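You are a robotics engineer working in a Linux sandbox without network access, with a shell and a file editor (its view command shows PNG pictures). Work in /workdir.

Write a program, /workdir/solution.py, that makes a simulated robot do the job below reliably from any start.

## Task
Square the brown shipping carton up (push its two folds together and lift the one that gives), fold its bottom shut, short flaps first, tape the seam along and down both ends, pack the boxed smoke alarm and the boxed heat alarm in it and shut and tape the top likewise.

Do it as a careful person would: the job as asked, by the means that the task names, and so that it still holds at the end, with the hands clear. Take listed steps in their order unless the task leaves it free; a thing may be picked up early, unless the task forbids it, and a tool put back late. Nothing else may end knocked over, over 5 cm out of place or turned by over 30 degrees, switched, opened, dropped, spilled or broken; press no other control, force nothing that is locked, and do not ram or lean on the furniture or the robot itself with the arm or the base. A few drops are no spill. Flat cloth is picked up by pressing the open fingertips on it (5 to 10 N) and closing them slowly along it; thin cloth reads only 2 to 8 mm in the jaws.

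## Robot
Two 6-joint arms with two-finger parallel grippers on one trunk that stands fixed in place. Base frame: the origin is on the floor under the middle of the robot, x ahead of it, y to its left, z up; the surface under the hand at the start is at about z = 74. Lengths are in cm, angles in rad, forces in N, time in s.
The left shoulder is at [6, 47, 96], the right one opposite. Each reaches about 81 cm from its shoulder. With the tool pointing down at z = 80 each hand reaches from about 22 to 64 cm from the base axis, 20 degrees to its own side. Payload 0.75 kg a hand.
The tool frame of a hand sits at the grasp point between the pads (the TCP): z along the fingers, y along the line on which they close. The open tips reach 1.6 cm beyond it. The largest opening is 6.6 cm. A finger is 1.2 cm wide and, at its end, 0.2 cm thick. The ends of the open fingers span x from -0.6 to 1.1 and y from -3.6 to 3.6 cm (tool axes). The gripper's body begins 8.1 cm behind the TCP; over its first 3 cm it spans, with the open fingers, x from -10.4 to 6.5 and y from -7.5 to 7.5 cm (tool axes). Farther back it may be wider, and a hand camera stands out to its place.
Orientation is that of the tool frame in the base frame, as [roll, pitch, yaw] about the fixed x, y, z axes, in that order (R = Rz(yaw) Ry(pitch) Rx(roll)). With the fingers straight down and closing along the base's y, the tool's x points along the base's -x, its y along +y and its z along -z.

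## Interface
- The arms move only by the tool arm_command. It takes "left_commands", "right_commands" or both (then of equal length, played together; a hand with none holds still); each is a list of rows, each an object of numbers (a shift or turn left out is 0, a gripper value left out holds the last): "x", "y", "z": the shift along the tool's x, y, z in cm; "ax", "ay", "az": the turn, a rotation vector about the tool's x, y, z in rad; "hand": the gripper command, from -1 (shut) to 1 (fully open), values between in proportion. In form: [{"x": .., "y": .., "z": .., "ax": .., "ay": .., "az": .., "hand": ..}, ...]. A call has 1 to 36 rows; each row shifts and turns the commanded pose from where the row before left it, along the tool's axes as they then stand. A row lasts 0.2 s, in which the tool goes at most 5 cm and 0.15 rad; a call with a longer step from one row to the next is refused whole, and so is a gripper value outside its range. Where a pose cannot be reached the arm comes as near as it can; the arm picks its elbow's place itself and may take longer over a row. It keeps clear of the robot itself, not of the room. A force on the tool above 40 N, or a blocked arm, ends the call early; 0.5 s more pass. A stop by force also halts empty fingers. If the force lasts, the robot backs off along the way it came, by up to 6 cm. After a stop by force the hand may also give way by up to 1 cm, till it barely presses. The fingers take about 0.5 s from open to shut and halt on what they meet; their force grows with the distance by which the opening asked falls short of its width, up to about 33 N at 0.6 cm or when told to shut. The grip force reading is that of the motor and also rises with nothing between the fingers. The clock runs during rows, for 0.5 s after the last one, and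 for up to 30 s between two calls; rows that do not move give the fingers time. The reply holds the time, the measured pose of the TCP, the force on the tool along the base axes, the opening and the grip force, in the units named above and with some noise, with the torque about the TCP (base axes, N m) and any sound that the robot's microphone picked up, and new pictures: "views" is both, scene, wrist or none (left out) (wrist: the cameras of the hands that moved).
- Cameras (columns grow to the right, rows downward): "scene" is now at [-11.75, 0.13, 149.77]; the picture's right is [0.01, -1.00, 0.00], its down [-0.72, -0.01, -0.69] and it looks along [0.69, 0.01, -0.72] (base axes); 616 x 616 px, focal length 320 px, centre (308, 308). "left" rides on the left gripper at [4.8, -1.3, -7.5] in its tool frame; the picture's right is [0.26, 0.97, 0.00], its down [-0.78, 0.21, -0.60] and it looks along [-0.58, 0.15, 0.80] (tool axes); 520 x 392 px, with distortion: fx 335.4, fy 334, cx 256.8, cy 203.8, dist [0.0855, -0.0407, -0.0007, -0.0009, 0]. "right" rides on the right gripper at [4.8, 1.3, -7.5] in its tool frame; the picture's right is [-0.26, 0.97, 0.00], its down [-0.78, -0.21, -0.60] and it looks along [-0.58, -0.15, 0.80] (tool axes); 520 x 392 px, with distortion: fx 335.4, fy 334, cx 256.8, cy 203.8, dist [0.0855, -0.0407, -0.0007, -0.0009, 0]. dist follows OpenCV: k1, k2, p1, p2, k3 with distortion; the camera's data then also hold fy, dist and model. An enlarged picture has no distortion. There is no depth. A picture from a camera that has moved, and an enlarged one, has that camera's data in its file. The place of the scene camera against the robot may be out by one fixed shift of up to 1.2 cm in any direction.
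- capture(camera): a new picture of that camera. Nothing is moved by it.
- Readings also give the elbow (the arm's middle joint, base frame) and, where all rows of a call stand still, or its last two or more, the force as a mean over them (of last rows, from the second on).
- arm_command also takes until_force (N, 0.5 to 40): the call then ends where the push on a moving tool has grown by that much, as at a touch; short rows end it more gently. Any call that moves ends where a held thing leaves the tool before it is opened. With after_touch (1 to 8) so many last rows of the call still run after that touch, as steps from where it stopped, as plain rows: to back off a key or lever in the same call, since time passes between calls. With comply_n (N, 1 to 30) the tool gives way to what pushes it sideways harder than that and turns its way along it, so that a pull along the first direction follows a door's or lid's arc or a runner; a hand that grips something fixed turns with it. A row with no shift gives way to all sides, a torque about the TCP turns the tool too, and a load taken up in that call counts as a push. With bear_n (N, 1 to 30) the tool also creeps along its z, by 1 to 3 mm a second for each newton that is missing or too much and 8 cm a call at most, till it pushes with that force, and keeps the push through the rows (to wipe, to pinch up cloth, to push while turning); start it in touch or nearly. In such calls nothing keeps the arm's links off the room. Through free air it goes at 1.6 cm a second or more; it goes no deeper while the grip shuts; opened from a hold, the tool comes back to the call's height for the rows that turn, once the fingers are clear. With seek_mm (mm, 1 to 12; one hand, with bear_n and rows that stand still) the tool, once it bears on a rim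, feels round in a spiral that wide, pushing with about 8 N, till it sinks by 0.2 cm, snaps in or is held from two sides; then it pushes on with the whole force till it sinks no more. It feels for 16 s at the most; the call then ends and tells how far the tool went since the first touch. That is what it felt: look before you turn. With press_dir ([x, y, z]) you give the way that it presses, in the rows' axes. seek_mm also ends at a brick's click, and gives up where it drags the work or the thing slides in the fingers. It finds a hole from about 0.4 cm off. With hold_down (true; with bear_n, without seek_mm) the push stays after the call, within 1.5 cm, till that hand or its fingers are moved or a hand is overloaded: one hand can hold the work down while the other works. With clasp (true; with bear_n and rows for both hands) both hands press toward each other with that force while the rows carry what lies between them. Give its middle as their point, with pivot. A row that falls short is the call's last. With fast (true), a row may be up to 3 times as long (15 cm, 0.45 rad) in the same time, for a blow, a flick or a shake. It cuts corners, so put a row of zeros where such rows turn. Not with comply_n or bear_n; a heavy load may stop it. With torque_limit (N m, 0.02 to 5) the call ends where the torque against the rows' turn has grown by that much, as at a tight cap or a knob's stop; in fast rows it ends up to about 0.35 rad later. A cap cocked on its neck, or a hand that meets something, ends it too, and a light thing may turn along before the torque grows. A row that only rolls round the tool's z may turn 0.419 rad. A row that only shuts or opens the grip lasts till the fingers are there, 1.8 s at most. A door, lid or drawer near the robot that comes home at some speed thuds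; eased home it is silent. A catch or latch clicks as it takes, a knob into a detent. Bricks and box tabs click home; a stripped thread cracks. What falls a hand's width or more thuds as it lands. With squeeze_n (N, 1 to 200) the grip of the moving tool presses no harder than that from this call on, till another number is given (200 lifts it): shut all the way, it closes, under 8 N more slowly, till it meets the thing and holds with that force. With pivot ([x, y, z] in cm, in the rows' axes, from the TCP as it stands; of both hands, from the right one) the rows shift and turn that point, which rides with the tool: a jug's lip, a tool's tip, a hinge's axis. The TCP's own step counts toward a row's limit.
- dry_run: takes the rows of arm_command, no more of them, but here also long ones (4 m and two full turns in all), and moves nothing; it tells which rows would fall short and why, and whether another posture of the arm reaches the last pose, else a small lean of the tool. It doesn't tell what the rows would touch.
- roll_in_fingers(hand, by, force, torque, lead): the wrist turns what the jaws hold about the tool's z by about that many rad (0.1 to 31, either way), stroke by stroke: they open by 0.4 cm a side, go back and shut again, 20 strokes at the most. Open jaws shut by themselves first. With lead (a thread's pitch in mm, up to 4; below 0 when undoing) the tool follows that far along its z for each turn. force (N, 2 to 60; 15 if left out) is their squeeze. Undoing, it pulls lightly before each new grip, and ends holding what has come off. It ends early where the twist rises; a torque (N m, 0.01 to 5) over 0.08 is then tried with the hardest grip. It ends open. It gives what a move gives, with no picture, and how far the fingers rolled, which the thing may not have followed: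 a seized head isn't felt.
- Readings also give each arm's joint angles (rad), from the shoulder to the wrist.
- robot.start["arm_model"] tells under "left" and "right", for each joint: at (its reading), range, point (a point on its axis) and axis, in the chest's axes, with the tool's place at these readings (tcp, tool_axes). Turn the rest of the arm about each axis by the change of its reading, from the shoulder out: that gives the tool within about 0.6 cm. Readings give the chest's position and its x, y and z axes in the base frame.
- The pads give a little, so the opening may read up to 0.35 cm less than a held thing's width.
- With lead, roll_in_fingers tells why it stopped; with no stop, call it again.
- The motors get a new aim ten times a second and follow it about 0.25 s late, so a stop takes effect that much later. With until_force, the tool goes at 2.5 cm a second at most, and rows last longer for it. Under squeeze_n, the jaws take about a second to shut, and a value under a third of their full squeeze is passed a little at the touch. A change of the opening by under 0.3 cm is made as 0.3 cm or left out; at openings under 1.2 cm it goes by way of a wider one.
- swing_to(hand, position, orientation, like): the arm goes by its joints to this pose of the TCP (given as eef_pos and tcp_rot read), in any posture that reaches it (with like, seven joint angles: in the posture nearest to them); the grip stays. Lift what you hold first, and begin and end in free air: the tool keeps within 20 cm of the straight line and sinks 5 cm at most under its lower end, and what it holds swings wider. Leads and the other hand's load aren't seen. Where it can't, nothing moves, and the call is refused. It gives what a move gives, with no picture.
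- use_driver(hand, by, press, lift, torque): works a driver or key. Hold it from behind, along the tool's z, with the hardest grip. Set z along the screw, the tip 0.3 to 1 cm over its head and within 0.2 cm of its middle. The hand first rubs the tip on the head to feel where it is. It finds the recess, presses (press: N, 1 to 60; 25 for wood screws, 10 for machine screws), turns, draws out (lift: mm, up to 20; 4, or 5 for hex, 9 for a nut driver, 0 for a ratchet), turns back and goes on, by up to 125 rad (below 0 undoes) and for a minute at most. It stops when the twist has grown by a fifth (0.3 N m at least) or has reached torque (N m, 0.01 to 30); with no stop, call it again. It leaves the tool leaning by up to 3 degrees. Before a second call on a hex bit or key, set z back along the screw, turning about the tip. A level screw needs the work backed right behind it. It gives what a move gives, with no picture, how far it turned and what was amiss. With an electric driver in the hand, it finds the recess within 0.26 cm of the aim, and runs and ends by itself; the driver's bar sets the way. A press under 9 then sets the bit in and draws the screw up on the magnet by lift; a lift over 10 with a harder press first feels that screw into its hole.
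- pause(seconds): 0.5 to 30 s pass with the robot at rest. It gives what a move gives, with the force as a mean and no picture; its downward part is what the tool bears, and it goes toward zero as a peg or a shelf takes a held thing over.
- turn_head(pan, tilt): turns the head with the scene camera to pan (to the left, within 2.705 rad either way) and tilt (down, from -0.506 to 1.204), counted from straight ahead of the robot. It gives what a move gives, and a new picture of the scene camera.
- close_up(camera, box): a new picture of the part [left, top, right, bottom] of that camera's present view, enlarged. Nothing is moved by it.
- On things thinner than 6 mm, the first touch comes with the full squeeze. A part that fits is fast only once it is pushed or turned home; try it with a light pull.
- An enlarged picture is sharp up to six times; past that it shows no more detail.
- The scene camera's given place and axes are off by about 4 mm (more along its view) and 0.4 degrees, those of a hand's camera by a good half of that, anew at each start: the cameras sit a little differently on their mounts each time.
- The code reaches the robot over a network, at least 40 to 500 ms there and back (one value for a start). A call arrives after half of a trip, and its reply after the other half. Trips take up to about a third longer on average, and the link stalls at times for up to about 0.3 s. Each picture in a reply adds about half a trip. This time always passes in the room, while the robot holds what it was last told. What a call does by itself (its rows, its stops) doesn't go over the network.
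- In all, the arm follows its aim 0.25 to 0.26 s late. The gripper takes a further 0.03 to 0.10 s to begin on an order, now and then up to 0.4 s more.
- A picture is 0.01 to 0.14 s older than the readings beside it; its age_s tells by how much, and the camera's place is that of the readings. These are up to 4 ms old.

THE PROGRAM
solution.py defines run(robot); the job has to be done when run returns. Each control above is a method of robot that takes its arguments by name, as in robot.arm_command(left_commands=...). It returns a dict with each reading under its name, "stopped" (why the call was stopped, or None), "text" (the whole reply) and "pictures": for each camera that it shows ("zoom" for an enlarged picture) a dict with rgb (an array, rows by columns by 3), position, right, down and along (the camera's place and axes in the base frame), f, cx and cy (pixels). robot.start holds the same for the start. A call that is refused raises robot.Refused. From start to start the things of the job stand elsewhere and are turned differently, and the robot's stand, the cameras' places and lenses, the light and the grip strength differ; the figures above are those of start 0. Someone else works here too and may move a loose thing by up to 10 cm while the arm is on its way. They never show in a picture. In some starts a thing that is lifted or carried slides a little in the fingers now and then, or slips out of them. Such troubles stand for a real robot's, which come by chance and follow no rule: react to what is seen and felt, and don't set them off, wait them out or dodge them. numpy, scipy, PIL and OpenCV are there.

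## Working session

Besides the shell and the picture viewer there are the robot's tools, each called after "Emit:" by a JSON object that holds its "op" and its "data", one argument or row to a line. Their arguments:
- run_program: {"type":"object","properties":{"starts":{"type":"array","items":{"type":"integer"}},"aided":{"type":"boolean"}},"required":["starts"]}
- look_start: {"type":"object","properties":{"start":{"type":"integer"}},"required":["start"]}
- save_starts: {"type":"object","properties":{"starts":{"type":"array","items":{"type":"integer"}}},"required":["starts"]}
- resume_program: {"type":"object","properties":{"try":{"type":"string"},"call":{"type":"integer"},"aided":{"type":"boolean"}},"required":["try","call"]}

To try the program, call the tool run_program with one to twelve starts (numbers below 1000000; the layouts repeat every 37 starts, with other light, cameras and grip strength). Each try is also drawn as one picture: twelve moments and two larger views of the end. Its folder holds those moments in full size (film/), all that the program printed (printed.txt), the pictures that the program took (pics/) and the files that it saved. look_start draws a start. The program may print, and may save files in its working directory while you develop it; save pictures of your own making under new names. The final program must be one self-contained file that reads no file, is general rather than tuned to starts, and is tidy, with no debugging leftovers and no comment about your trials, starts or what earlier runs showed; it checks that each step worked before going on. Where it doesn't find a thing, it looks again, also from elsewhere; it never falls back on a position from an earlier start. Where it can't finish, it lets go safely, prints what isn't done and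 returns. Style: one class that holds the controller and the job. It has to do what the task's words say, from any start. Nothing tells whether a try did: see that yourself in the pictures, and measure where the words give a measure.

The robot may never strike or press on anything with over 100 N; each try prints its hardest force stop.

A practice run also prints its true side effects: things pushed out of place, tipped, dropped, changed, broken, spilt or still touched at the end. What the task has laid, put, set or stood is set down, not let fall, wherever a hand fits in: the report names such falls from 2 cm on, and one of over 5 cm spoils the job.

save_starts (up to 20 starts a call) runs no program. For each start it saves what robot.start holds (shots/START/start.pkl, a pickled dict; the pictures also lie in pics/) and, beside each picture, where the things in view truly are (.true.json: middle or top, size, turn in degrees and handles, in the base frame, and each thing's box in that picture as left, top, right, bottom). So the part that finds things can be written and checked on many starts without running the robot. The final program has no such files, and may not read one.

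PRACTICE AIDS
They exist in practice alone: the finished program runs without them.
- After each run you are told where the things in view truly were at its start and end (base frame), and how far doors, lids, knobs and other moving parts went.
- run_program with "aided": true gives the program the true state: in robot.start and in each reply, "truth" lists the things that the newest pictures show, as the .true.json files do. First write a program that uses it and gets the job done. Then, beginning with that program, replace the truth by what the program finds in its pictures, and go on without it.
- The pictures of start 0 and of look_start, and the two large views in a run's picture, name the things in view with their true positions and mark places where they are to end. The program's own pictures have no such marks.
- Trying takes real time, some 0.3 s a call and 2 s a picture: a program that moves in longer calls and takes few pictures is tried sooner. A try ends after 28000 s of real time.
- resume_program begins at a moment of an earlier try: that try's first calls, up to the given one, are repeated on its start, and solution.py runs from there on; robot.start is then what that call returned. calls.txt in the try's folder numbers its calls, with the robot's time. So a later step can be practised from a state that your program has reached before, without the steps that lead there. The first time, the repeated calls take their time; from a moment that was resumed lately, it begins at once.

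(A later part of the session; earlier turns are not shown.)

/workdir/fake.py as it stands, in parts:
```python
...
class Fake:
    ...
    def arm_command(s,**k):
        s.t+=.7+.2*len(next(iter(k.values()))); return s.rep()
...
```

Emit:
{"op": "run_program", "data": {
  "starts": [251],
  "aided": true
}}

```text
start 251: the program ran to its end; ended at 221 s after 152 calls; force stops 0; side effects: sh smoke is still touched; sh heat is still touched; picture: runs/197_start251/film.png
truly, at the start (base frame, cm): brown shipping carton middle [48.2, -25.0, 74.2], turned -99.0 degrees; boxed smoke alarm middle [38.9, -0.7, 79.2], turned -50.0 degrees; brown shipping carton inside top [42.6, -24.1, 82.8], turned -99.0 degrees; boxed heat alarm middle [51.5, -4.9, 79.2], turned 87.0 degrees; brown shipping carton left bottom flap middle [38.7, -19.9, 74.9], turned to 0.0 degrees (shut 90.0, open 0.0); brown shipping carton front bottom flap middle [37.7, -23.3, 74.2], turned to 0.0 degrees (shut 90.0, open 0.0); brown shipping carton back bottom flap middle [34.9, -40.0, 75.2], turned to 0.0 degrees (shut 90.0, open 0.0); brown shipping carton left wall middle [48.8, -21.5, 74.9], turned to 2.0 degrees (shut 90.0, open 0.0); brown shipping carton back wall middle [45.4, -41.8, 75.2], turned to 178.0 degrees (shut 90.0, open 0.0); brown shipping carton left top flap middle [58.9, -23.2, 74.9], turned to 0.0 degrees (shut 90.0, open 0.0); brown shipping carton front top flap middle [58.7, -26.8, 74.2], turned to 0.0 degrees (shut 90.0, open 0.0); brown shipping carton back top flap middle [55.9, -43.5, 75.2], turned to 0.0 degrees (shut 90.0, open 0.0)
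truly, at the end (base frame, cm): brown shipping carton middle [37.1, -1.1, 74.2], turned -87.0 degrees; boxed smoke alarm middle [-6.2, -3.3, 88.5], turned -91.0 degrees; boxed heat alarm middle [6.5, -2.2, 88.5], turned 91.0 degrees; brown shipping carton right bottom flap middle [27.5, -14.4, 82.8], turned to 0.1 degrees (shut 90.0, open 0.0); brown shipping carton right wall middle [37.8, -13.9, 82.8], turned to 85.5 degrees (shut 90.0, open 0.0); brown shipping carton left bottom flap middle [26.3, 9.9, 82.9], turned to 0.0 degrees (shut 90.0, open 0.0); brown shipping carton left wall middle [36.5, 10.4, 82.9], turned to 85.5 degrees (shut 90.0, open 0.0); brown shipping carton back bottom flap middle [26.5, -2.9, 91.5], turned to 0.3 degrees (shut 90.0, open 0.0); brown shipping carton back wall middle [37.2, -2.4, 91.5], turned to 94.5 degrees (shut 90.0, open 0.0); brown shipping carton right top flap middle [48.0, -13.4, 82.8], turned to -0.0 degrees (shut 90.0, open 0.0)
truly, parts that move: brown shipping carton left bottom flap turns from 90 (shut) to 0 (open) degrees: 0 at the start, 0 to 0 on the way, 0 at the end; brown shipping carton front bottom flap turns from 90 (shut) to 0 (open) degrees: 0 at the start, 0 to 1.2 on the way, 1.1 at the end; brown shipping carton back bottom flap turns from 90 (shut) to 0 (open) degrees: 0 at the start, 0 to 0.4 on the way, 0.3 at the end; brown shipping carton left wall turns from 90 (shut) to 0 (open) degrees: 2 at the start, 2 to 134.4 on the way, 85.5 at the end; brown shipping carton back wall turns from 90 (shut) to 0 (open) degrees: 178 at the start, 45.6 to 178 on the way, 94.5 at the end; brown shipping carton left top flap turns from 90 (shut) to 0 (open) degrees: 0 at the start, 0 to 0 on the way, 0 at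 the end; brown shipping carton front top flap turns from 90 (shut) to 0 (open) degrees: 0 at the start, 0 to 0.1 on the way, 0.1 at the end; brown shipping carton back top flap turns from 90 (shut) to 0 (open) degrees: 0 at the start, 0 to 0 on the way, 0 at the end
152 end  |  [36.5 10.4 82.9] [37.2 -2.4 91.5] wall 86 B 0 0 - 0 T - -0 - -
```

```bash
cd /workdir && cp final_195.py solution.py; sed -n '/== .* 2 squaring/,$p' runs/197_start251/log.txt | cut -c1-220; grep -h 'seen tape gun' runs/197_start251/log.txt | head -1; grep -h -E '^[0-9]+ bend (85|open)' runs/1[6-9]*/log.txt | awk '{print $2,$3}' | sort | uniq -c
```

```text
== 75 t=105 2 squaring the carton up
77 seen carton (47.3 -33.2 74.0|-8) 0.95 -2.34  ERR 0.41 0.16 0.7 |  wall - B 0 -0 0 0 T - - - -
79 q arrival 0.15 [ 0.06 -0.03 -0.13]  
80 still (47.3 -33.2 74.0|-8) (47.3 -33.2 74.0|-8) 498.00 498.01 0.79  
82 q down [75.82 -0.18 -2.16  3.4 ]  
83 q down [75.78 -0.02  1.19  8.  ]  
84 q down [75.75  0.15  5.07 13.9 ]  
89 seen carton (40.2 -15.6 74.0|-17) 0.93 -5.07  ERR 0.56 0.14 1.6 |  wall - B - -0 - 0 T - - - 0
91 q arrival 0.42 [-0.24 -0.18 -0.29]  
91 q arrival 0.14 [ 0.02 -0.07 -0.12]  
95 still (40.2 -15.6 74.0|-17) (40.2 -15.5 74.0|-17) 484.70 484.95 0.70  
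97 q down [76.12  0.12 -1.31  4.3 ] [75.95 -0.05  1.92  4.2 ]  
98 q down [76.15  0.35 -1.35  3.9 ] [75.66 -0.14 -0.82  4.4 ]  
99 q down [75.74  0.14 -3.32  4.9 ] [75.52 -0.08  3.8   7.4 ]  
100 q down [75.81  0.4  -1.13  6.3 ] [75.47  0.07  9.37 11.7 ]  
101 q down [75.8   0.59  0.92  6.1 ] [75.46  0.06  8.56 10.8 ]  
102 q down [75.77  0.76  2.94  8.9 ] [75.46  0.06  8.39 11.1 ]  
107 seen carton (38.0 -11.9 74.0|3) 0.95 -0.23  ERR 0.45 0.14 1.1 |  wall - B - - - 0 T - - - -
  F 108 flank L [-4.8  3.8  2.4] [36.85 10.42 91.07] [ 0.04 -0.25 -0.09] R [1.2 0.  4. ] [ 39.53 -35.59  91.08] [ 0.2  -0.01 -0.07]
  F 109 flank L [-1.4  1.1  5.5] [36.63 10.65 76.12] [-0.17 -0.02 -0.34] R [-4.4 -1.2  4.5] [ 39.17 -35.56  76.28] [-0.17  0.03 -0.17]
109 q arrival 0.38 [-0.17 -0.02 -0.34]  
109 q arrival 0.24 [-0.17  0.03 -0.17]  
  F 110 flank L [ 3.3 -3.9 -7.6] [36.83 10.71 76.32] [ 0.03  0.04 -0.14] R [ 1.9 -0.5 -6.4] [ 39.46 -35.62  76.31] [ 0.12 -0.03 -0.15]
  F 111 flank L [ 2.2 -3.4 -7.5] [36.83 10.71 76.34] [ 0.03  0.04 -0.12] R [ 6.4  1.1 -8. ] [ 39.36 -35.54  76.5 ] [0.02 0.04 0.04]
112 still (38.0 -11.9 74.0|3) (38.0 -11.9 74.0|3) 679.07 679.09 0.95  
  F 113 touch_down L [-6.1  4.8  2.7] [36.89 10.75 76.09] [ 0.09  0.08 -0.16] R [-0.1 -0.6  4.6] [ 39.36 -35.54  76.31] [0.02 0.05 0.06]
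113 q down [74.67 -0.16 -3.58  2.7 ] [74.89  0.06  1.82  4.6 ]  
  F 114 touch_down L [-4.   3.1  4.5] [36.91 10.73 75.93] [ 0.11  0.06 -0.12] R [-2.8 -1.3  4.9] [ 39.26 -35.54  76.03] [-0.08  0.04 -0.02]
114 q down [74.51 -0.12 -2.94  4.5 ] [74.61 -0.02  0.8   4.9 ]  
  F 115 touch_down L [-4.1  2.8  5.1] [36.94 10.71 75.83] [ 0.13  0.04 -0.02] R [-3.3 -0.1  4.3] [ 39.34 -35.59  75.87] [ 0.   -0.01  0.02]
115 q down [74.41 -0.02 -1.5   5.1 ] [74.44  0.02  0.63  4.3 ]  
  F 116 touch_down L [-3.5  4.4  4.2] [36.97 10.71 75.71] [0.16 0.04 0.06] R [-7.9 -1.7 10.4] [ 39.35 -35.6   75.83] [ 0.01 -0.01  0.18]
116 q down [74.29  0.06 -0.07  4.2 ] [74.4   0.18  5.49 10.4 ]  
  F 117 touch_down L [-9.2  9.9 11.2] [37.   10.69 75.69] [0.19 0.02 0.24] R [-7.8 -1.6 10.2] [ 39.36 -35.6   75.82] [ 0.02 -0.01  0.17]
117 q down [74.27  0.24  3.57 11.2 ] [74.39  0.17  5.1  10.2 ]  
  F 118 touch_down L [-11.   11.9  14.7] [37.01 10.68 75.69] [0.2  0.01 0.44] R [-6.7 -2.6  9.2] [ 39.37 -35.6   75.82] [ 0.03 -0.01  0.17]
118 q down [74.27  0.44  8.5  14.7 ] [74.39  0.17  5.03  9.2 ]  
119 q approach -0.03  
121 q pushed 0.54 0.12 0.53 1.11  
123 swung [  0.55 -32.76  14.75]  
125 seen carton (38.1 -10.7 74.0|3) 0.89 57.37  
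128 seen carton (38.5 -10.7 74.0|4) 0.93 11.16  ERR 0.75 0.21 1.2 |  [37.1  1.4 76.6] [ 38.2 -18.9  78.7] wall 14 B 0 0 0 0 T 0 - 0 0
  F 129 bend_square L [ 2.4 -1.4  9.7] [37.14 10.87 75.7 ] [0.33 0.21 0.  ] R [ 2.4 -0.5  4. ] [ 40.66 -37.6   84.71] [ 0.2  -0.01  0.19]
  F 130 bend_square L [ 1.5  0.7 10.5] [37.12 10.86 75.7 ] [0.31 0.2  0.  ] R [-3.2 -0.5  3.3] [ 39.92 -29.89  78.28] [0.02 0.06 0.12]
131 bend in [0.02 0.06 0.12]  |  [37.1  1.5 76.4] [ 38.2 -18.9  78. ] wall 12 B 0 0 0 0 T 0 - 0 0
  F 132 bend_square L [ 1.4 -0.3  9.9] [37.12 10.87 75.7 ] [0.31 0.21 0.  ] R [ 1.  -5.9 -4.3] [ 39.56 -22.21  90.13] [0.21 0.19 0.49]
133 bend 60 [0.21 0.19 0.49] [ 0.18 -0.18  0.55]  |  [36.8  5.4 82. ] [ 37.7 -11.   89.8] wall 58 B 0 0 0 0 T 0 -0 0 0
  F 134 bend_square L [ 0.7  1.2 10.9] [37.14 11.55 75.62] [0.26 0.19 0.13] R [ 0.7 -5.5 -3.5] [ 39.51 -22.05  90.22] [0.16 0.35 0.58]
  TEXT 135 stopped in row 8 (right hand): the held thing left the tool; the commanded pose is now the measured one
  F 136 play L [ 5.9 -0.8 -7.1] [37.3  11.56 75.62] [0.43 0.19 0.13] R [-6.8 -6.7  2.3] [ 38.81 -15.34  92.7 ] [-0.08  0.73  0.85]
  F 136 bend_square L [ 5.9 -0.8 -7.1] [37.3  11.56 75.62] [0.43 0.19 0.13] R [-6.8 -6.7  2.3] [ 38.81 -15.34  92.7 ] [-0.08  0.73  0.85]
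137 bend 85 [-0.08  0.73  0.85] [0.46 0.16 1.03]  |  [36.5  9.6 83.5] [36.9 -3.1 92.1] wall 87 B 0 0 1 0 T 0 -0 0 0
  F 138 bend_square L [ 4.8 -1.5 -7. ] [37.3  11.56 75.62] [0.43 0.19 0.13] R [-6.7 -7.1  2.8] [ 38.64 -12.57  91.93] [-0.03  0.63  0.83]
139 bend open [-0.03  0.63  0.83] [0.46 0.   1.03]  |  [36.2 10.7 83.5] [36.6 -0.9 92.4] wall 93 B 0 0 1 0 T 0 -0 0 0
  F 140 bend_square L [ 4.8 -1.6 -7.8] [37.28 11.57 75.62] [0.41 0.2  0.13] R [ 2.4  0.4 10.5] [ 38.44 -12.78  91.  ] [-0.23  0.42 -0.1 ]
141 bend pressed [-0.23  0.42 -0.1 ] [0.44 0.01 1.03]  |  [36.8 10.6 83.6] [37.  -1.1 91.9] wall 95 B 0 0 1 0 T 0 -0 0 0
  F 142 bend_square L [ 1.9 -1.5 -6.1] [ 36.14  20.46 100.29] [-0.07 -0.04  0.69] R [ 1.6 -0.6  9.1] [ 38.4  -12.81  90.91] [-0.27  0.39 -0.2 ]
  F 143 go_home L [ 1.  -0.4 -4.2] [ 29.6   40.16 112.34] [-0.4   0.16  0.34] R [ 2.2 -1.7 10.8] [ 38.39 -12.81  90.91] [-0.28  0.39 -0.2 ]
144 bend alone [-0.28  0.39 -0.2 ]  |  [36.6 10.6 82.8] [36.9 -1.1 91.5] wall 93 B 0 0 1 0 T 0 -0 0 0
  F 145 bend_square L [ 2.6 -0.5 -3.8] [ 29.58  40.22 112.45] [-0.42  0.22  0.45] R [-7.1 -8.4  2.3] [38.11 -1.84 87.29] [0.26 0.13 0.43]
146 bent [0.26 0.13 0.43]  |  [36.4 16.5 80.3] [36.6 10.3 86.7] wall 134 B 0 0 1 0 T 0 -0 0 0
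  F 148 bend_square L [ 1.8 -0.9 -3. ] [ 29.58  40.25 112.54] [-0.42  0.25  0.54] R [ 9.5  6.4 -3.4] [ 38.9  -14.18  91.55] [0.14 0.27 0.51]
  F 149 lift L [ 2.2  0.4 -1.4] [ 29.57  40.27 112.55] [-0.43  0.27  0.55] R [ 1.2  1.3 -6.9] [ 38.86 -13.87 100.29] [-0.04  0.31  0.74]
  F 150 go_home L [ 2.1 -0.7 -1.7] [ 29.57  40.27 112.58] [-0.43  0.27  0.58] R [6.2 0.  3.3] [ 29.92 -40.01 112.34] [-0.08 -0.01  0.34]
151 seen carton (37.8 -8.7 74.0|4) 0.88 83.39  
== 151 t=220 3 end
152 end  |  [36.5 10.4 82.9] [37.2 -2.4 91.5] wall 86 B 0 0 - 0 T - -0 - -
27 seen tape gun (47.6 -63.2 74.0|5) 0.92  
     71 bend 85
     71 bend open
```

```bash
cd /workdir && cat > solution.py <<'EOF'
import cv2, numpy as np
def show(r):
    print({k: r[k] for k in r if k.startswith(('left_eef','left_force','right_eef','right_force','right_gripper_w','left_gripper_w','left_tcp'))}, r['stopped'])
def run(robot):
    show(robot.start); print(robot.start['text'][:300])
    r = robot.close_up(camera='scene', box=[170, 170, 400, 340])
    for t in r.get('truth') or []:
        if 'wall' in t['name'] or t['name'].endswith('carton'): print(t['name'], t['centre'], t.get('now'))
    robot.close_up(camera='scene', box=[200, 230, 290, 310])
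    robot.capture(camera='left')
    robot.capture(camera='right')
EOF
```

```text
(no output)
```

Emit:
{"op": "resume_program", "data": {
  "try": "196_start251",
  "call": 138,
  "aided": true
}}

```text
start 251: the program ran to its end; ended at 201 s after 4 calls; force stops 0; side effects: shipper right is still touched; shipper back is still touched; shipper left is still touched; sh smoke is still touched; sh heat is still touched; picture: runs/198_start251/film.png
truly, at the start (base frame, cm): brown shipping carton middle [48.2, -25.0, 74.2], turned -99.0 degrees; boxed smoke alarm middle [38.9, -0.7, 79.2], turned -50.0 degrees; brown shipping carton inside top [42.6, -24.1, 82.8], turned -99.0 degrees; boxed heat alarm middle [51.5, -4.9, 79.2], turned 87.0 degrees; brown shipping carton left bottom flap middle [38.7, -19.9, 74.9], turned to 0.0 degrees (shut 90.0, open 0.0); brown shipping carton front bottom flap middle [37.7, -23.3, 74.2], turned to 0.0 degrees (shut 90.0, open 0.0); brown shipping carton back bottom flap middle [34.9, -40.0, 75.2], turned to 0.0 degrees (shut 90.0, open 0.0); brown shipping carton left wall middle [48.8, -21.5, 74.9], turned to 2.0 degrees (shut 90.0, open 0.0); brown shipping carton back wall middle [45.4, -41.8, 75.2], turned to 178.0 degrees (shut 90.0, open 0.0); brown shipping carton left top flap middle [58.9, -23.2, 74.9], turned to 0.0 degrees (shut 90.0, open 0.0); brown shipping carton front top flap middle [58.7, -26.8, 74.2], turned to 0.0 degrees (shut 90.0, open 0.0); brown shipping carton back top flap middle [55.9, -43.5, 75.2], turned to 0.0 degrees (shut 90.0, open 0.0)
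truly, at the end (base frame, cm): brown shipping carton middle [36.4, -2.1, 74.5], turned -87.0 degrees; boxed smoke alarm middle [-6.5, -3.1, 88.5], turned -92.0 degrees; boxed heat alarm middle [6.7, -2.5, 88.5], turned 90.0 degrees; brown shipping carton left wall middle [35.8, 10.5, 83.6], turned to 94.7 degrees (shut 90.0, open 0.0); brown shipping carton right wall middle [37.0, -13.9, 82.9], turned to 94.6 degrees (shut 90.0, open 0.0); brown shipping carton back wall middle [36.4, -1.3, 91.9], turned to 85.4 degrees (shut 90.0, open 0.0); brown shipping carton left top flap middle [46.0, 11.0, 83.6], turned to 0.0 degrees (shut 90.0, open 0.0); brown shipping carton right top flap middle [47.3, -13.3, 82.9], turned to -0.0 degrees (shut 90.0, open 0.0); brown shipping carton left bottom flap middle [25.5, 9.9, 83.5], turned to 0.0 degrees (shut 90.0, open 0.0); brown shipping carton right bottom flap middle [26.8, -14.4, 82.8], turned to 0.1 degrees (shut 90.0, open 0.0); brown shipping carton back top flap middle [47.0, -0.7, 91.9], turned to 0.0 degrees (shut 90.0, open 0.0); brown shipping carton back bottom flap middle [25.7, -1.8, 91.9], turned to 0.0 degrees (shut 90.0, open 0.0); brown shipping carton front top flap middle [47.1, -1.6, 74.6], turned to 0.1 degrees (shut 90.0, open 0.0); brown shipping carton front bottom flap middle [25.8, -2.7, 74.6], turned to 1.3 degrees (shut 90.0, open 0.0)
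truly, parts that move: brown shipping carton left bottom flap turns from 90 (shut) to 0 (open) degrees: 0 at the start, 0 to 0 on the way, 0 at the end; brown shipping carton front bottom flap turns from 90 (shut) to 0 (open) degrees: 0 at the start, 0 to 1.3 on the way, 1.3 at the end; brown shipping carton back bottom flap turns from 90 (shut) to 0 (open) degrees: 0 at the start, 0 to 0 on the way, 0 at the end; brown shipping carton left wall turns from 90 (shut) to 0 (open) degrees: 2 at the start, 2 to 94.9 on the way, 94.7 at the end; brown shipping carton back wall turns from 90 (shut) to 0 (open) degrees: 178 at the start, 85.1 to 178 on the way, 85.4 at the end; brown shipping carton left top flap turns from 90 (shut) to 0 (open) degrees: 0 at the start, 0 to 0 on the way, 0 at the end; brown shipping carton front top flap turns from 90 (shut) to 0 (open) degrees: 0 at the start, 0 to 0.1 on the way, 0.1 at the end; brown shipping carton back top flap turns from 90 (shut) to 0 (open) degrees: 0 at the start, 0 to 0 on the way, 0 at the end
{'left_eef_pos': [36.26, 11.03, 75.86], 'left_tcp_rot': [3.136, 0.873, 1.623], 'left_force': [2.9, -1.6, -6.8], 'left_gripper_width': 0.0, 'right_eef_pos': [37.17, -12.88, 90.76], 'right_force': [-0.6, -1.8, 10.6], 'right_gripper_width': 5.21} None
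time: 200.3
left_eef_pos: [36.26, 11.03, 75.86]
left_tcp_rot: [3.136, 0.873, 1.623]
left_force: [2.9, -1.6, -6.8]
left_ft_torque: [0.08, 0.01, 0.16]
left_gripper_width: 0.0
left_grasp_force: 26.3
left_joint angles: [0.614, 0.667, 0.0, 2.039, 1.833, 0.668, -2.585]
left_elbow: [24.99, 33.61, 115.9]
ri
brown shipping carton [36.5, -2.1, 74.6] None
brown shipping carton left wall [35.7, 10.5, 83.6] 94.9
brown shipping carton right wall [37.0, -13.8, 82.9] 94.9
brown shipping carton back wall [36.2, -1.2, 91.9] 85.1
```

```bash
cd /workdir && cp final_195.py solution.py; ls runs/198_start251/pics/*.png | tail -4; python3 - <<'EOF'
import cv2,glob,numpy as np
fs=sorted(glob.glob('runs/198_start251/pics/*.png'))[-4:]
ims=[(255*(cv2.resize(cv2.imread(f),(700,540))/255.)**0.6).astype(np.uint8) for f in fs]
cv2.imwrite('m.png',np.vstack([np.hstack(ims[:2]),np.hstack(ims[2:])]))
EOF
```

```text
runs/198_start251/pics/167_zoom.png
runs/198_start251/pics/168_zoom.png
runs/198_start251/pics/169_left.png
runs/198_start251/pics/170_right.png
```

View /workdir/m.png

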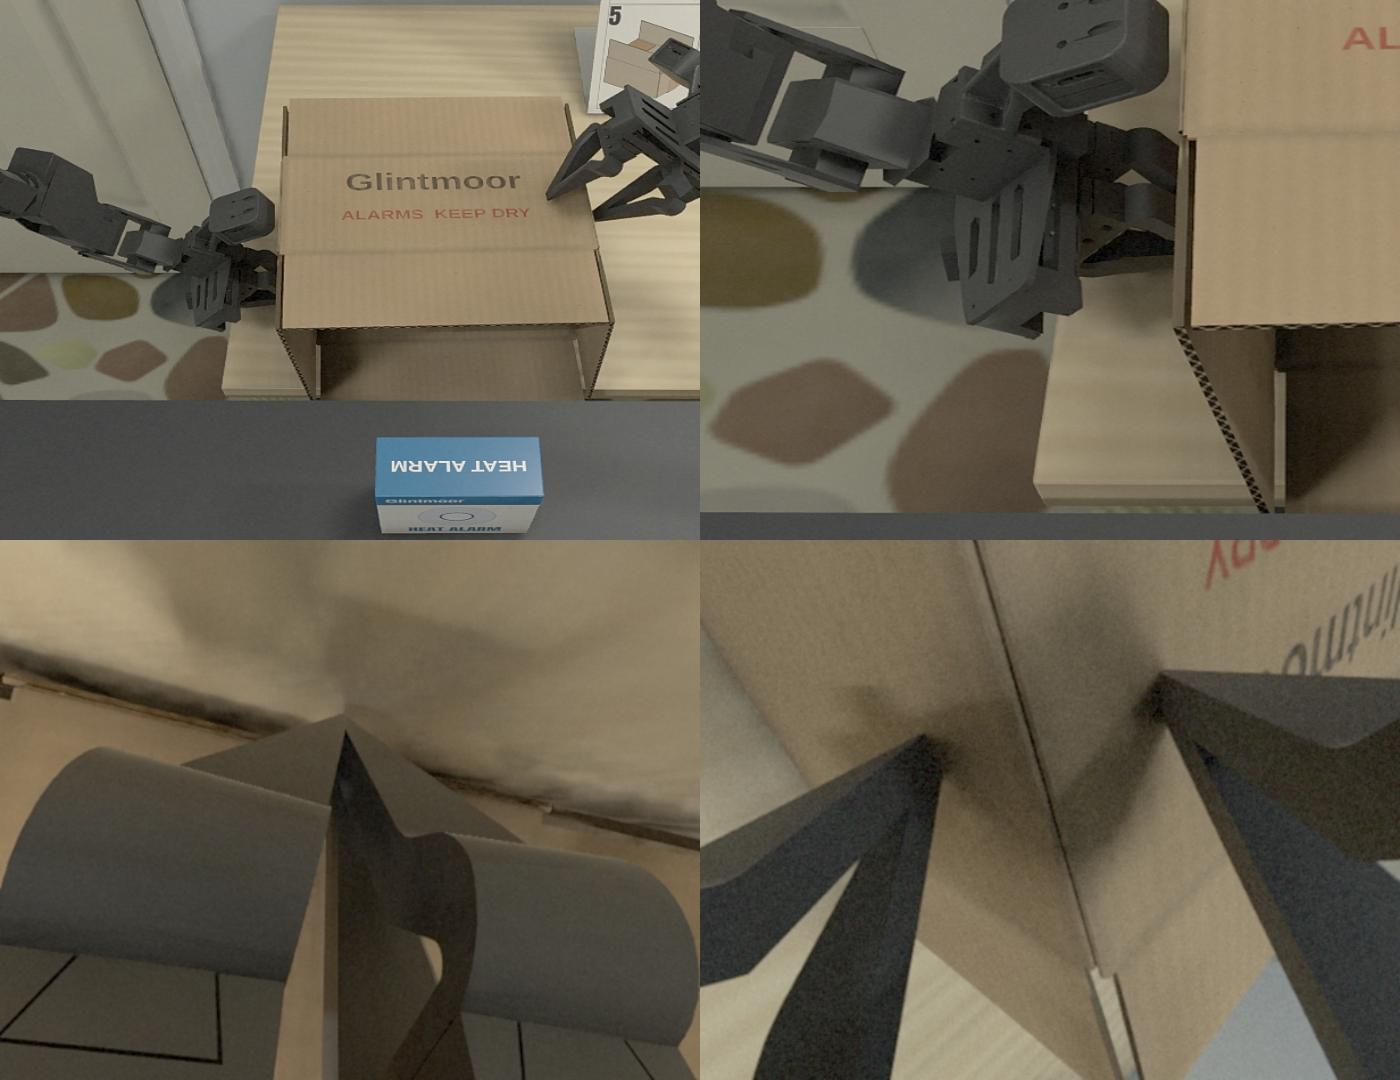

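```bash
cd /workdir && cat > solution.py <<'EOF'
import cv2, numpy as np
def show(r):
    print({k: r[k] for k in r if k.startswith(('left_eef','left_force','right_eef','right_force','right_gripper_w','left_gripper_w','left_tcp','left_joint'))}, r['stopped'])
def run(robot):
    show(robot.start)
    r = robot.close_up(camera='scene', box=[170, 170, 400, 340])
    for t in r.get('truth') or []:
        if 'wall' in t['name'] or t['name'].endswith('carton'): print(t['name'], t['centre'], t.get('now'))
    robot.close_up(camera='scene', box=[200, 230, 290, 310])
    robot.capture(camera='left')
    robot.capture(camera='right')
EOF
sed -n '/    def restart_from/,/    def play/p' final_195.py
```

```text
    def restart_from(self, hand, pose):
        self.commanded[hand], self.aim[hand] = pose, offset_pose(hand, pose, self.offset[hand])
        self.loaded[hand] = inverse(hand, pose.pos, pose.rot) + self.offset[hand]
        self.heading[hand], self.trim[hand] = np.zeros(6), np.zeros(6)

    def command_for(self, hand, aim):
        """The pose to command so that the soft, sticky joints come to rest at the aim."""
        q = inverse(hand, aim.pos, aim.rot)
        pos, rot, jacobian = forward(hand, q)
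        if np.linalg.norm(pos - aim.pos) > 1.5:
            raise Trouble(f"the {hand} hand cannot reach {aim.pos.round()}")
        lever = jacobian.T @ np.r_[UP, np.cross(-0.1 * rot[:, 2], UP)]
        loaded = q + (jacobian.T @ aim.wrench + SAG * lever) / STIFFNESS
        self.heading[hand] = np.clip(self.heading[hand] + (loaded - self.loaded[hand]) / 0.002, -1, 1)
        self.loaded[hand] = loaded
        friction = FRICTION + SHOULDER_FRICTION * abs(lever[1]) * np.eye(6)[1]
        q = loaded + friction * self.heading[hand] + self.trim[hand] - self.offset[hand]
        low = JOINT_LOW + vec(0, 0, 0.22, 0, -0.1, 0)
        return Aim(*forward(hand, np.clip(q, low + 0.01, JOINT_HIGH - 0.01))[:2], aim.jaw)

    def play(self, steps):
```

Emit:
{"op": "resume_program", "data": {
  "try": "196_start251",
  "call": 139,
  "aided": true
}}

```text
start 251: the program ran to its end; ended at 202 s after 4 calls; force stops 1, the hardest at 40 N; side effects: shipper right is still touched; shipper back is still touched; sh smoke is still touched; sh heat is still touched; picture: runs/199_start251/film.png
truly, at the start (base frame, cm): brown shipping carton middle [48.2, -25.0, 74.2], turned -99.0 degrees; boxed smoke alarm middle [38.9, -0.7, 79.2], turned -50.0 degrees; brown shipping carton inside top [42.6, -24.1, 82.8], turned -99.0 degrees; boxed heat alarm middle [51.5, -4.9, 79.2], turned 87.0 degrees; brown shipping carton left bottom flap middle [38.7, -19.9, 74.9], turned to 0.0 degrees (shut 90.0, open 0.0); brown shipping carton front bottom flap middle [37.7, -23.3, 74.2], turned to 0.0 degrees (shut 90.0, open 0.0); brown shipping carton back bottom flap middle [34.9, -40.0, 75.2], turned to 0.0 degrees (shut 90.0, open 0.0); brown shipping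 carton left wall middle [48.8, -21.5, 74.9], turned to 2.0 degrees (shut 90.0, open 0.0); brown shipping carton back wall middle [45.4, -41.8, 75.2], turned to 178.0 degrees (shut 90.0, open 0.0); brown shipping carton left top flap middle [58.9, -23.2, 74.9], turned to 0.0 degrees (shut 90.0, open 0.0); brown shipping carton front top flap middle [58.7, -26.8, 74.2], turned to 0.0 degrees (shut 90.0, open 0.0); brown shipping carton back top flap middle [55.9, -43.5, 75.2], turned to 0.0 degrees (shut 90.0, open 0.0)
truly, at the end (base frame, cm): brown shipping carton middle [36.3, -2.1, 74.2], turned -87.0 degrees; boxed smoke alarm middle [-6.5, -3.1, 88.5], turned -92.0 degrees; boxed heat alarm middle [6.7, -2.5, 88.5], turned 90.0 degrees; brown shipping carton left wall middle [35.6, 10.5, 82.8], turned to 92.7 degrees (shut 90.0, open 0.0); brown shipping carton right wall middle [37.0, -13.9, 82.9], turned to 92.7 degrees (shut 90.0, open 0.0); brown shipping carton left top flap middle [45.8, 11.1, 82.8], turned to 0.0 degrees (shut 90.0, open 0.0); brown shipping carton back wall middle [36.3, -1.3, 91.5], turned to 87.3 degrees (shut 90.0, open 0.0); brown shipping carton right top flap middle [47.2, -13.3, 82.8], turned to -0.0 degrees (shut 90.0, open 0.0); brown shipping carton left bottom flap middle [25.3, 9.8, 82.9], turned to 0.0 degrees (shut 90.0, open 0.0); brown shipping carton right bottom flap middle [26.8, -14.5, 82.8], turned to 0.1 degrees (shut 90.0, open 0.0); brown shipping carton back top flap middle [46.9, -0.7, 91.5], turned to 0.0 degrees (shut 90.0, open 0.0); brown shipping carton back bottom flap middle [25.6, -1.9, 91.5], turned to 0.0 degrees (shut 90.0, open 0.0); brown shipping carton front top flap middle [46.9, -1.5, 74.2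], turned to 0.1 degrees (shut 90.0, open 0.0); brown shipping carton front bottom flap middle [25.7, -2.8, 74.3], turned to 1.2 degrees (shut 90.0, open 0.0)
truly, parts that move: brown shipping carton left bottom flap turns from 90 (shut) to 0 (open) degrees: 0 at the start, 0 to 0 on the way, 0 at the end; brown shipping carton front bottom flap turns from 90 (shut) to 0 (open) degrees: 0 at the start, 0 to 1.3 on the way, 1.2 at the end; brown shipping carton back bottom flap turns from 90 (shut) to 0 (open) degrees: 0 at the start, 0 to 0 on the way, 0 at the end; brown shipping carton left wall turns from 90 (shut) to 0 (open) degrees: 2 at the start, 2 to 94.9 on the way, 92.7 at the end; brown shipping carton back wall turns from 90 (shut) to 0 (open) degrees: 178 at the start, 85.1 to 178 on the way, 87.3 at the end; brown shipping carton left top flap turns from 90 (shut) to 0 (open) degrees: 0 at the start, 0 to 0 on the way, 0 at the end; brown shipping carton front top flap turns from 90 (shut) to 0 (open) degrees: 0 at the start, 0 to 0.1 on the way, 0.1 at the end; brown shipping carton back top flap turns from 90 (shut) to 0 (open) degrees: 0 at the start, 0 to 0 on the way, 0 at the end
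{'left_eef_pos': [36.17, 11.47, 76.17], 'left_tcp_rot': [3.136, 0.875, 1.622], 'left_force': [-2.6, 2.0, 3.3], 'left_gripper_width': 0.0, 'left_joint angles': [0.604, 0.654, 0.0, 2.054, 1.827, 0.675, -2.588], 'right_eef_pos': [37.25, -12.94, 90.69], 'right_force': [-0.8, -0.8, 1.7], 'right_gripper_width': 5.02} stopped in row 4 (left hand): the force on the tool passed its limit at 40 N (the readings are from after the stop); the commanded pose is now the measured one
brown shipping carton [36.3, -2.1, 74.2] None
brown shipping carton left wall [35.6, 10.5, 82.8] 92.7
brown shipping carton right wall [37.0, -13.9, 82.9] 92.7
brown shipping carton back wall [36.3, -1.3, 91.5] 87.3
```

```bash
cd /workdir && cp final_195.py solution.py && cmp final_195.py solution.py && echo restored; python3 - <<'EOF'
import cv2,glob,numpy as np
fs=sorted(glob.glob('runs/199_start251/pics/*.png'))[-4:]
ims=[(255*(cv2.resize(cv2.imread(f),(700,540))/255.)**0.6).astype(np.uint8) for f in fs]
cv2.imwrite('m.png',np.vstack([np.hstack(ims[:2]),np.hstack(ims[2:])]))
EOF
grep -n -E 'UPPER_CORNER =|LOWER_CORNER =|^TIP =|UPPER_CORNER,.*=' final_195.py | head; sed -n '/^def leaning/,/^HOME/p' final_195.py
```

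```text
restored
265:TIP = vec(0, 0, 1.6)
266:UPPER_CORNER, LOWER_CORNER = vec(-0.6, 0, 1.6), vec(0.6, 0, 1.6)  # of a leaning hand's tips
def leaning(hand, lean, roll=0, forward_lean=0):
    """Tool axes that lean toward the hand's own side; at roll 0 they close along x, camera below."""
    side = SIDE[hand]
    return ry(forward_lean) @ rx(-side * lean) @ rz(-side * (90 + roll)) @ DOWN


HOME = {hand: Aim(vec(30, side * 40, 112), leaning(hand, 20, -60)) for hand, side in SIDE.items()}
```

View /workdir/m.png

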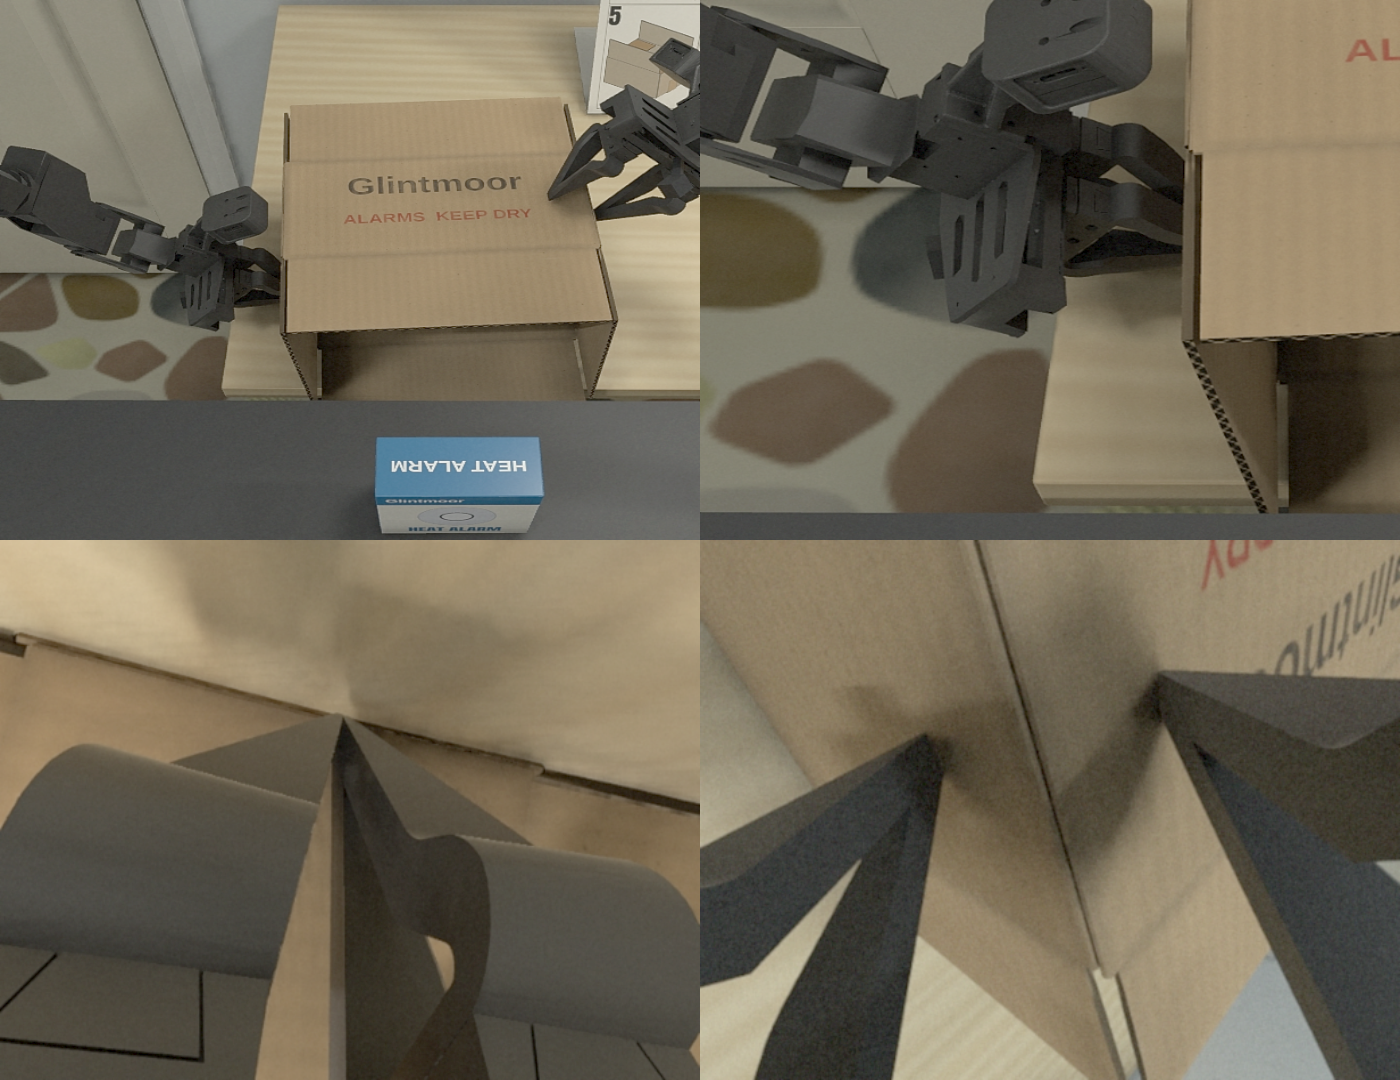

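```bash
cd /workdir && cat > solution.py <<'EOF'
import numpy as np
from scipy.spatial.transform import Rotation
def show(r):
    print(r['left_eef_pos'], r['left_force'], r['right_force'], r['stopped'])
def run(robot):
    show(robot.start)
    R = Rotation.from_euler('xyz', robot.start['left_tcp_rot']).as_matrix()
    for d in [(0, .3, .7)] + [(0, .7, .35)] * 5 + [(0, .5, 2)] * 2:
        v = np.array(d) @ R
        r = robot.arm_command(left_commands=[dict(x=v[0], y=v[1], z=v[2])]); show(r)
        r = robot.close_up(camera='scene', box=[170, 170, 400, 340])
        print('    ', [(t['centre'], t.get('now')) for t in r.get('truth') or [] if 'left wall' in t['name']])
EOF
```

```text
(no output)
```

Emit:
{"op": "resume_program", "data": {
  "try": "196_start251",
  "call": 138,
  "aided": true
}}

```text
start 251: the program ran to its end; ended at 208 s after 16 calls; force stops 0; side effects: shipper right is still touched; shipper back is still touched; sh smoke is still touched; sh heat is still touched; picture: runs/200_start251/film.png
truly, at the start (base frame, cm): brown shipping carton middle [48.2, -25.0, 74.2], turned -99.0 degrees; boxed smoke alarm middle [38.9, -0.7, 79.2], turned -50.0 degrees; brown shipping carton inside top [42.6, -24.1, 82.8], turned -99.0 degrees; boxed heat alarm middle [51.5, -4.9, 79.2], turned 87.0 degrees; brown shipping carton left bottom flap middle [38.7, -19.9, 74.9], turned to 0.0 degrees (shut 90.0, open 0.0); brown shipping carton front bottom flap middle [37.7, -23.3, 74.2], turned to 0.0 degrees (shut 90.0, open 0.0); brown shipping carton back bottom flap middle [34.9, -40.0, 75.2], turned to 0.0 degrees (shut 90.0, open 0.0); brown shipping carton left wall middle [48.8, -21.5, 74.9], turned to 2.0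 degrees (shut 90.0, open 0.0); brown shipping carton back wall middle [45.4, -41.8, 75.2], turned to 178.0 degrees (shut 90.0, open 0.0); brown shipping carton left top flap middle [58.9, -23.2, 74.9], turned to 0.0 degrees (shut 90.0, open 0.0); brown shipping carton front top flap middle [58.7, -26.8, 74.2], turned to 0.0 degrees (shut 90.0, open 0.0); brown shipping carton back top flap middle [55.9, -43.5, 75.2], turned to 0.0 degrees (shut 90.0, open 0.0)
truly, at the end (base frame, cm): brown shipping carton middle [36.3, -2.1, 74.2], turned -86.0 degrees; boxed smoke alarm middle [-6.5, -3.1, 88.5], turned -92.0 degrees; boxed heat alarm middle [6.7, -2.5, 88.5], turned 90.0 degrees; brown shipping carton left wall middle [35.5, 10.5, 82.8], turned to 92.8 degrees (shut 90.0, open 0.0); brown shipping carton right wall middle [37.0, -13.8, 82.9], turned to 92.8 degrees (shut 90.0, open 0.0); brown shipping carton left top flap middle [45.7, 11.1, 82.8], turned to 0.0 degrees (shut 90.0, open 0.0); brown shipping carton back wall middle [36.2, -1.3, 91.5], turned to 87.2 degrees (shut 90.0, open 0.0); brown shipping carton left bottom flap middle [25.2, 9.8, 82.8], turned to 0.0 degrees (shut 90.0, open 0.0); brown shipping carton right top flap middle [47.2, -13.2, 82.8], turned to -0.0 degrees (shut 90.0, open 0.0); brown shipping carton right bottom flap middle [26.8, -14.5, 82.8], turned to 0.1 degrees (shut 90.0, open 0.0); brown shipping carton back top flap middle [46.8, -0.6, 91.5], turned to 0.0 degrees (shut 90.0, open 0.0); brown shipping carton back bottom flap middle [25.6, -1.9, 91.5], turned to 0.0 degrees (shut 90.0, open 0.0); brown shipping carton front top flap middle [46.9, -1.4, 74.2], turned to 0.1 degrees (shut 90.0, open 0.0); brown shipping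 carton front bottom flap middle [25.6, -2.8, 74.3], turned to 1.1 degrees (shut 90.0, open 0.0)
truly, parts that move: brown shipping carton left bottom flap turns from 90 (shut) to 0 (open) degrees: 0 at the start, 0 to 0 on the way, 0 at the end; brown shipping carton front bottom flap turns from 90 (shut) to 0 (open) degrees: 0 at the start, 0 to 1.3 on the way, 1.1 at the end; brown shipping carton back bottom flap turns from 90 (shut) to 0 (open) degrees: 0 at the start, 0 to 0 on the way, 0 at the end; brown shipping carton left wall turns from 90 (shut) to 0 (open) degrees: 2 at the start, 2 to 94.9 on the way, 92.8 at the end; brown shipping carton back wall turns from 90 (shut) to 0 (open) degrees: 178 at the start, 85.1 to 178 on the way, 87.2 at the end; brown shipping carton left top flap turns from 90 (shut) to 0 (open) degrees: 0 at the start, 0 to 0 on the way, 0 at the end; brown shipping carton front top flap turns from 90 (shut) to 0 (open) degrees: 0 at the start, 0 to 0.1 on the way, 0.1 at the end; brown shipping carton back top flap turns from 90 (shut) to 0 (open) degrees: 0 at the start, 0 to 0 on the way, 0 at the end
[36.26, 11.03, 75.86] [2.9, -1.6, -6.8] [-0.6, -1.8, 10.6] None
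[36.03, 11.41, 76.13] [6.0, -2.1, -10.9] [2.1, -1.0, 10.9] None
     [([35.5, 10.5, 82.8], 92.8)]
[35.84, 11.48, 76.84] [5.7, -5.3, -8.7] [1.7, -1.7, 10.4] None
     [([35.5, 10.5, 82.8], 92.8)]
[35.87, 12.31, 77.17] [5.7, -4.5, -8.6] [1.4, -1.3, 10.9] None
     [([35.5, 10.5, 82.8], 92.8)]
[35.91, 12.98, 77.51] [5.6, -4.7, -8.8] [2.2, -0.3, 11.4] None
     [([35.5, 10.5, 82.8], 92.8)]
[35.98, 13.69, 77.9] [5.7, -4.0, -9.0] [2.0, -1.8, 10.6] None
     [([35.5, 10.5, 82.8], 92.8)]
[35.97, 14.35, 78.3] [5.2, -4.1, -9.2] [1.2, -2.3, 10.2] None
     [([35.5, 10.5, 82.8], 92.8)]
[36.0, 14.88, 80.36] [6.0, -3.9, -8.1] [2.2, -1.4, 11.0] None
     [([35.5, 10.5, 82.8], 92.8)]
[36.05, 15.39, 82.38] [6.3, -4.4, -7.2] [2.0, -0.7, 9.6] None
     [([35.5, 10.5, 82.8], 92.8)]
```

```bash
cd /workdir && cp final_195.py solution.py; cat ed.py
```

```text
def sub(f,a,b,n=1):
    f='src/'+f+'.py'; s=open(f).read(); assert a in s,(f,a); open(f,'w').write(s.replace(a,b,n))
def between(f,a,b,new):
    f='src/'+f+'.py'; s=open(f).read(); i=s.index(a); j=s.index(b,i+1) if b else len(s); open(f,'w').write(s[:i]+new+s[j:])
```

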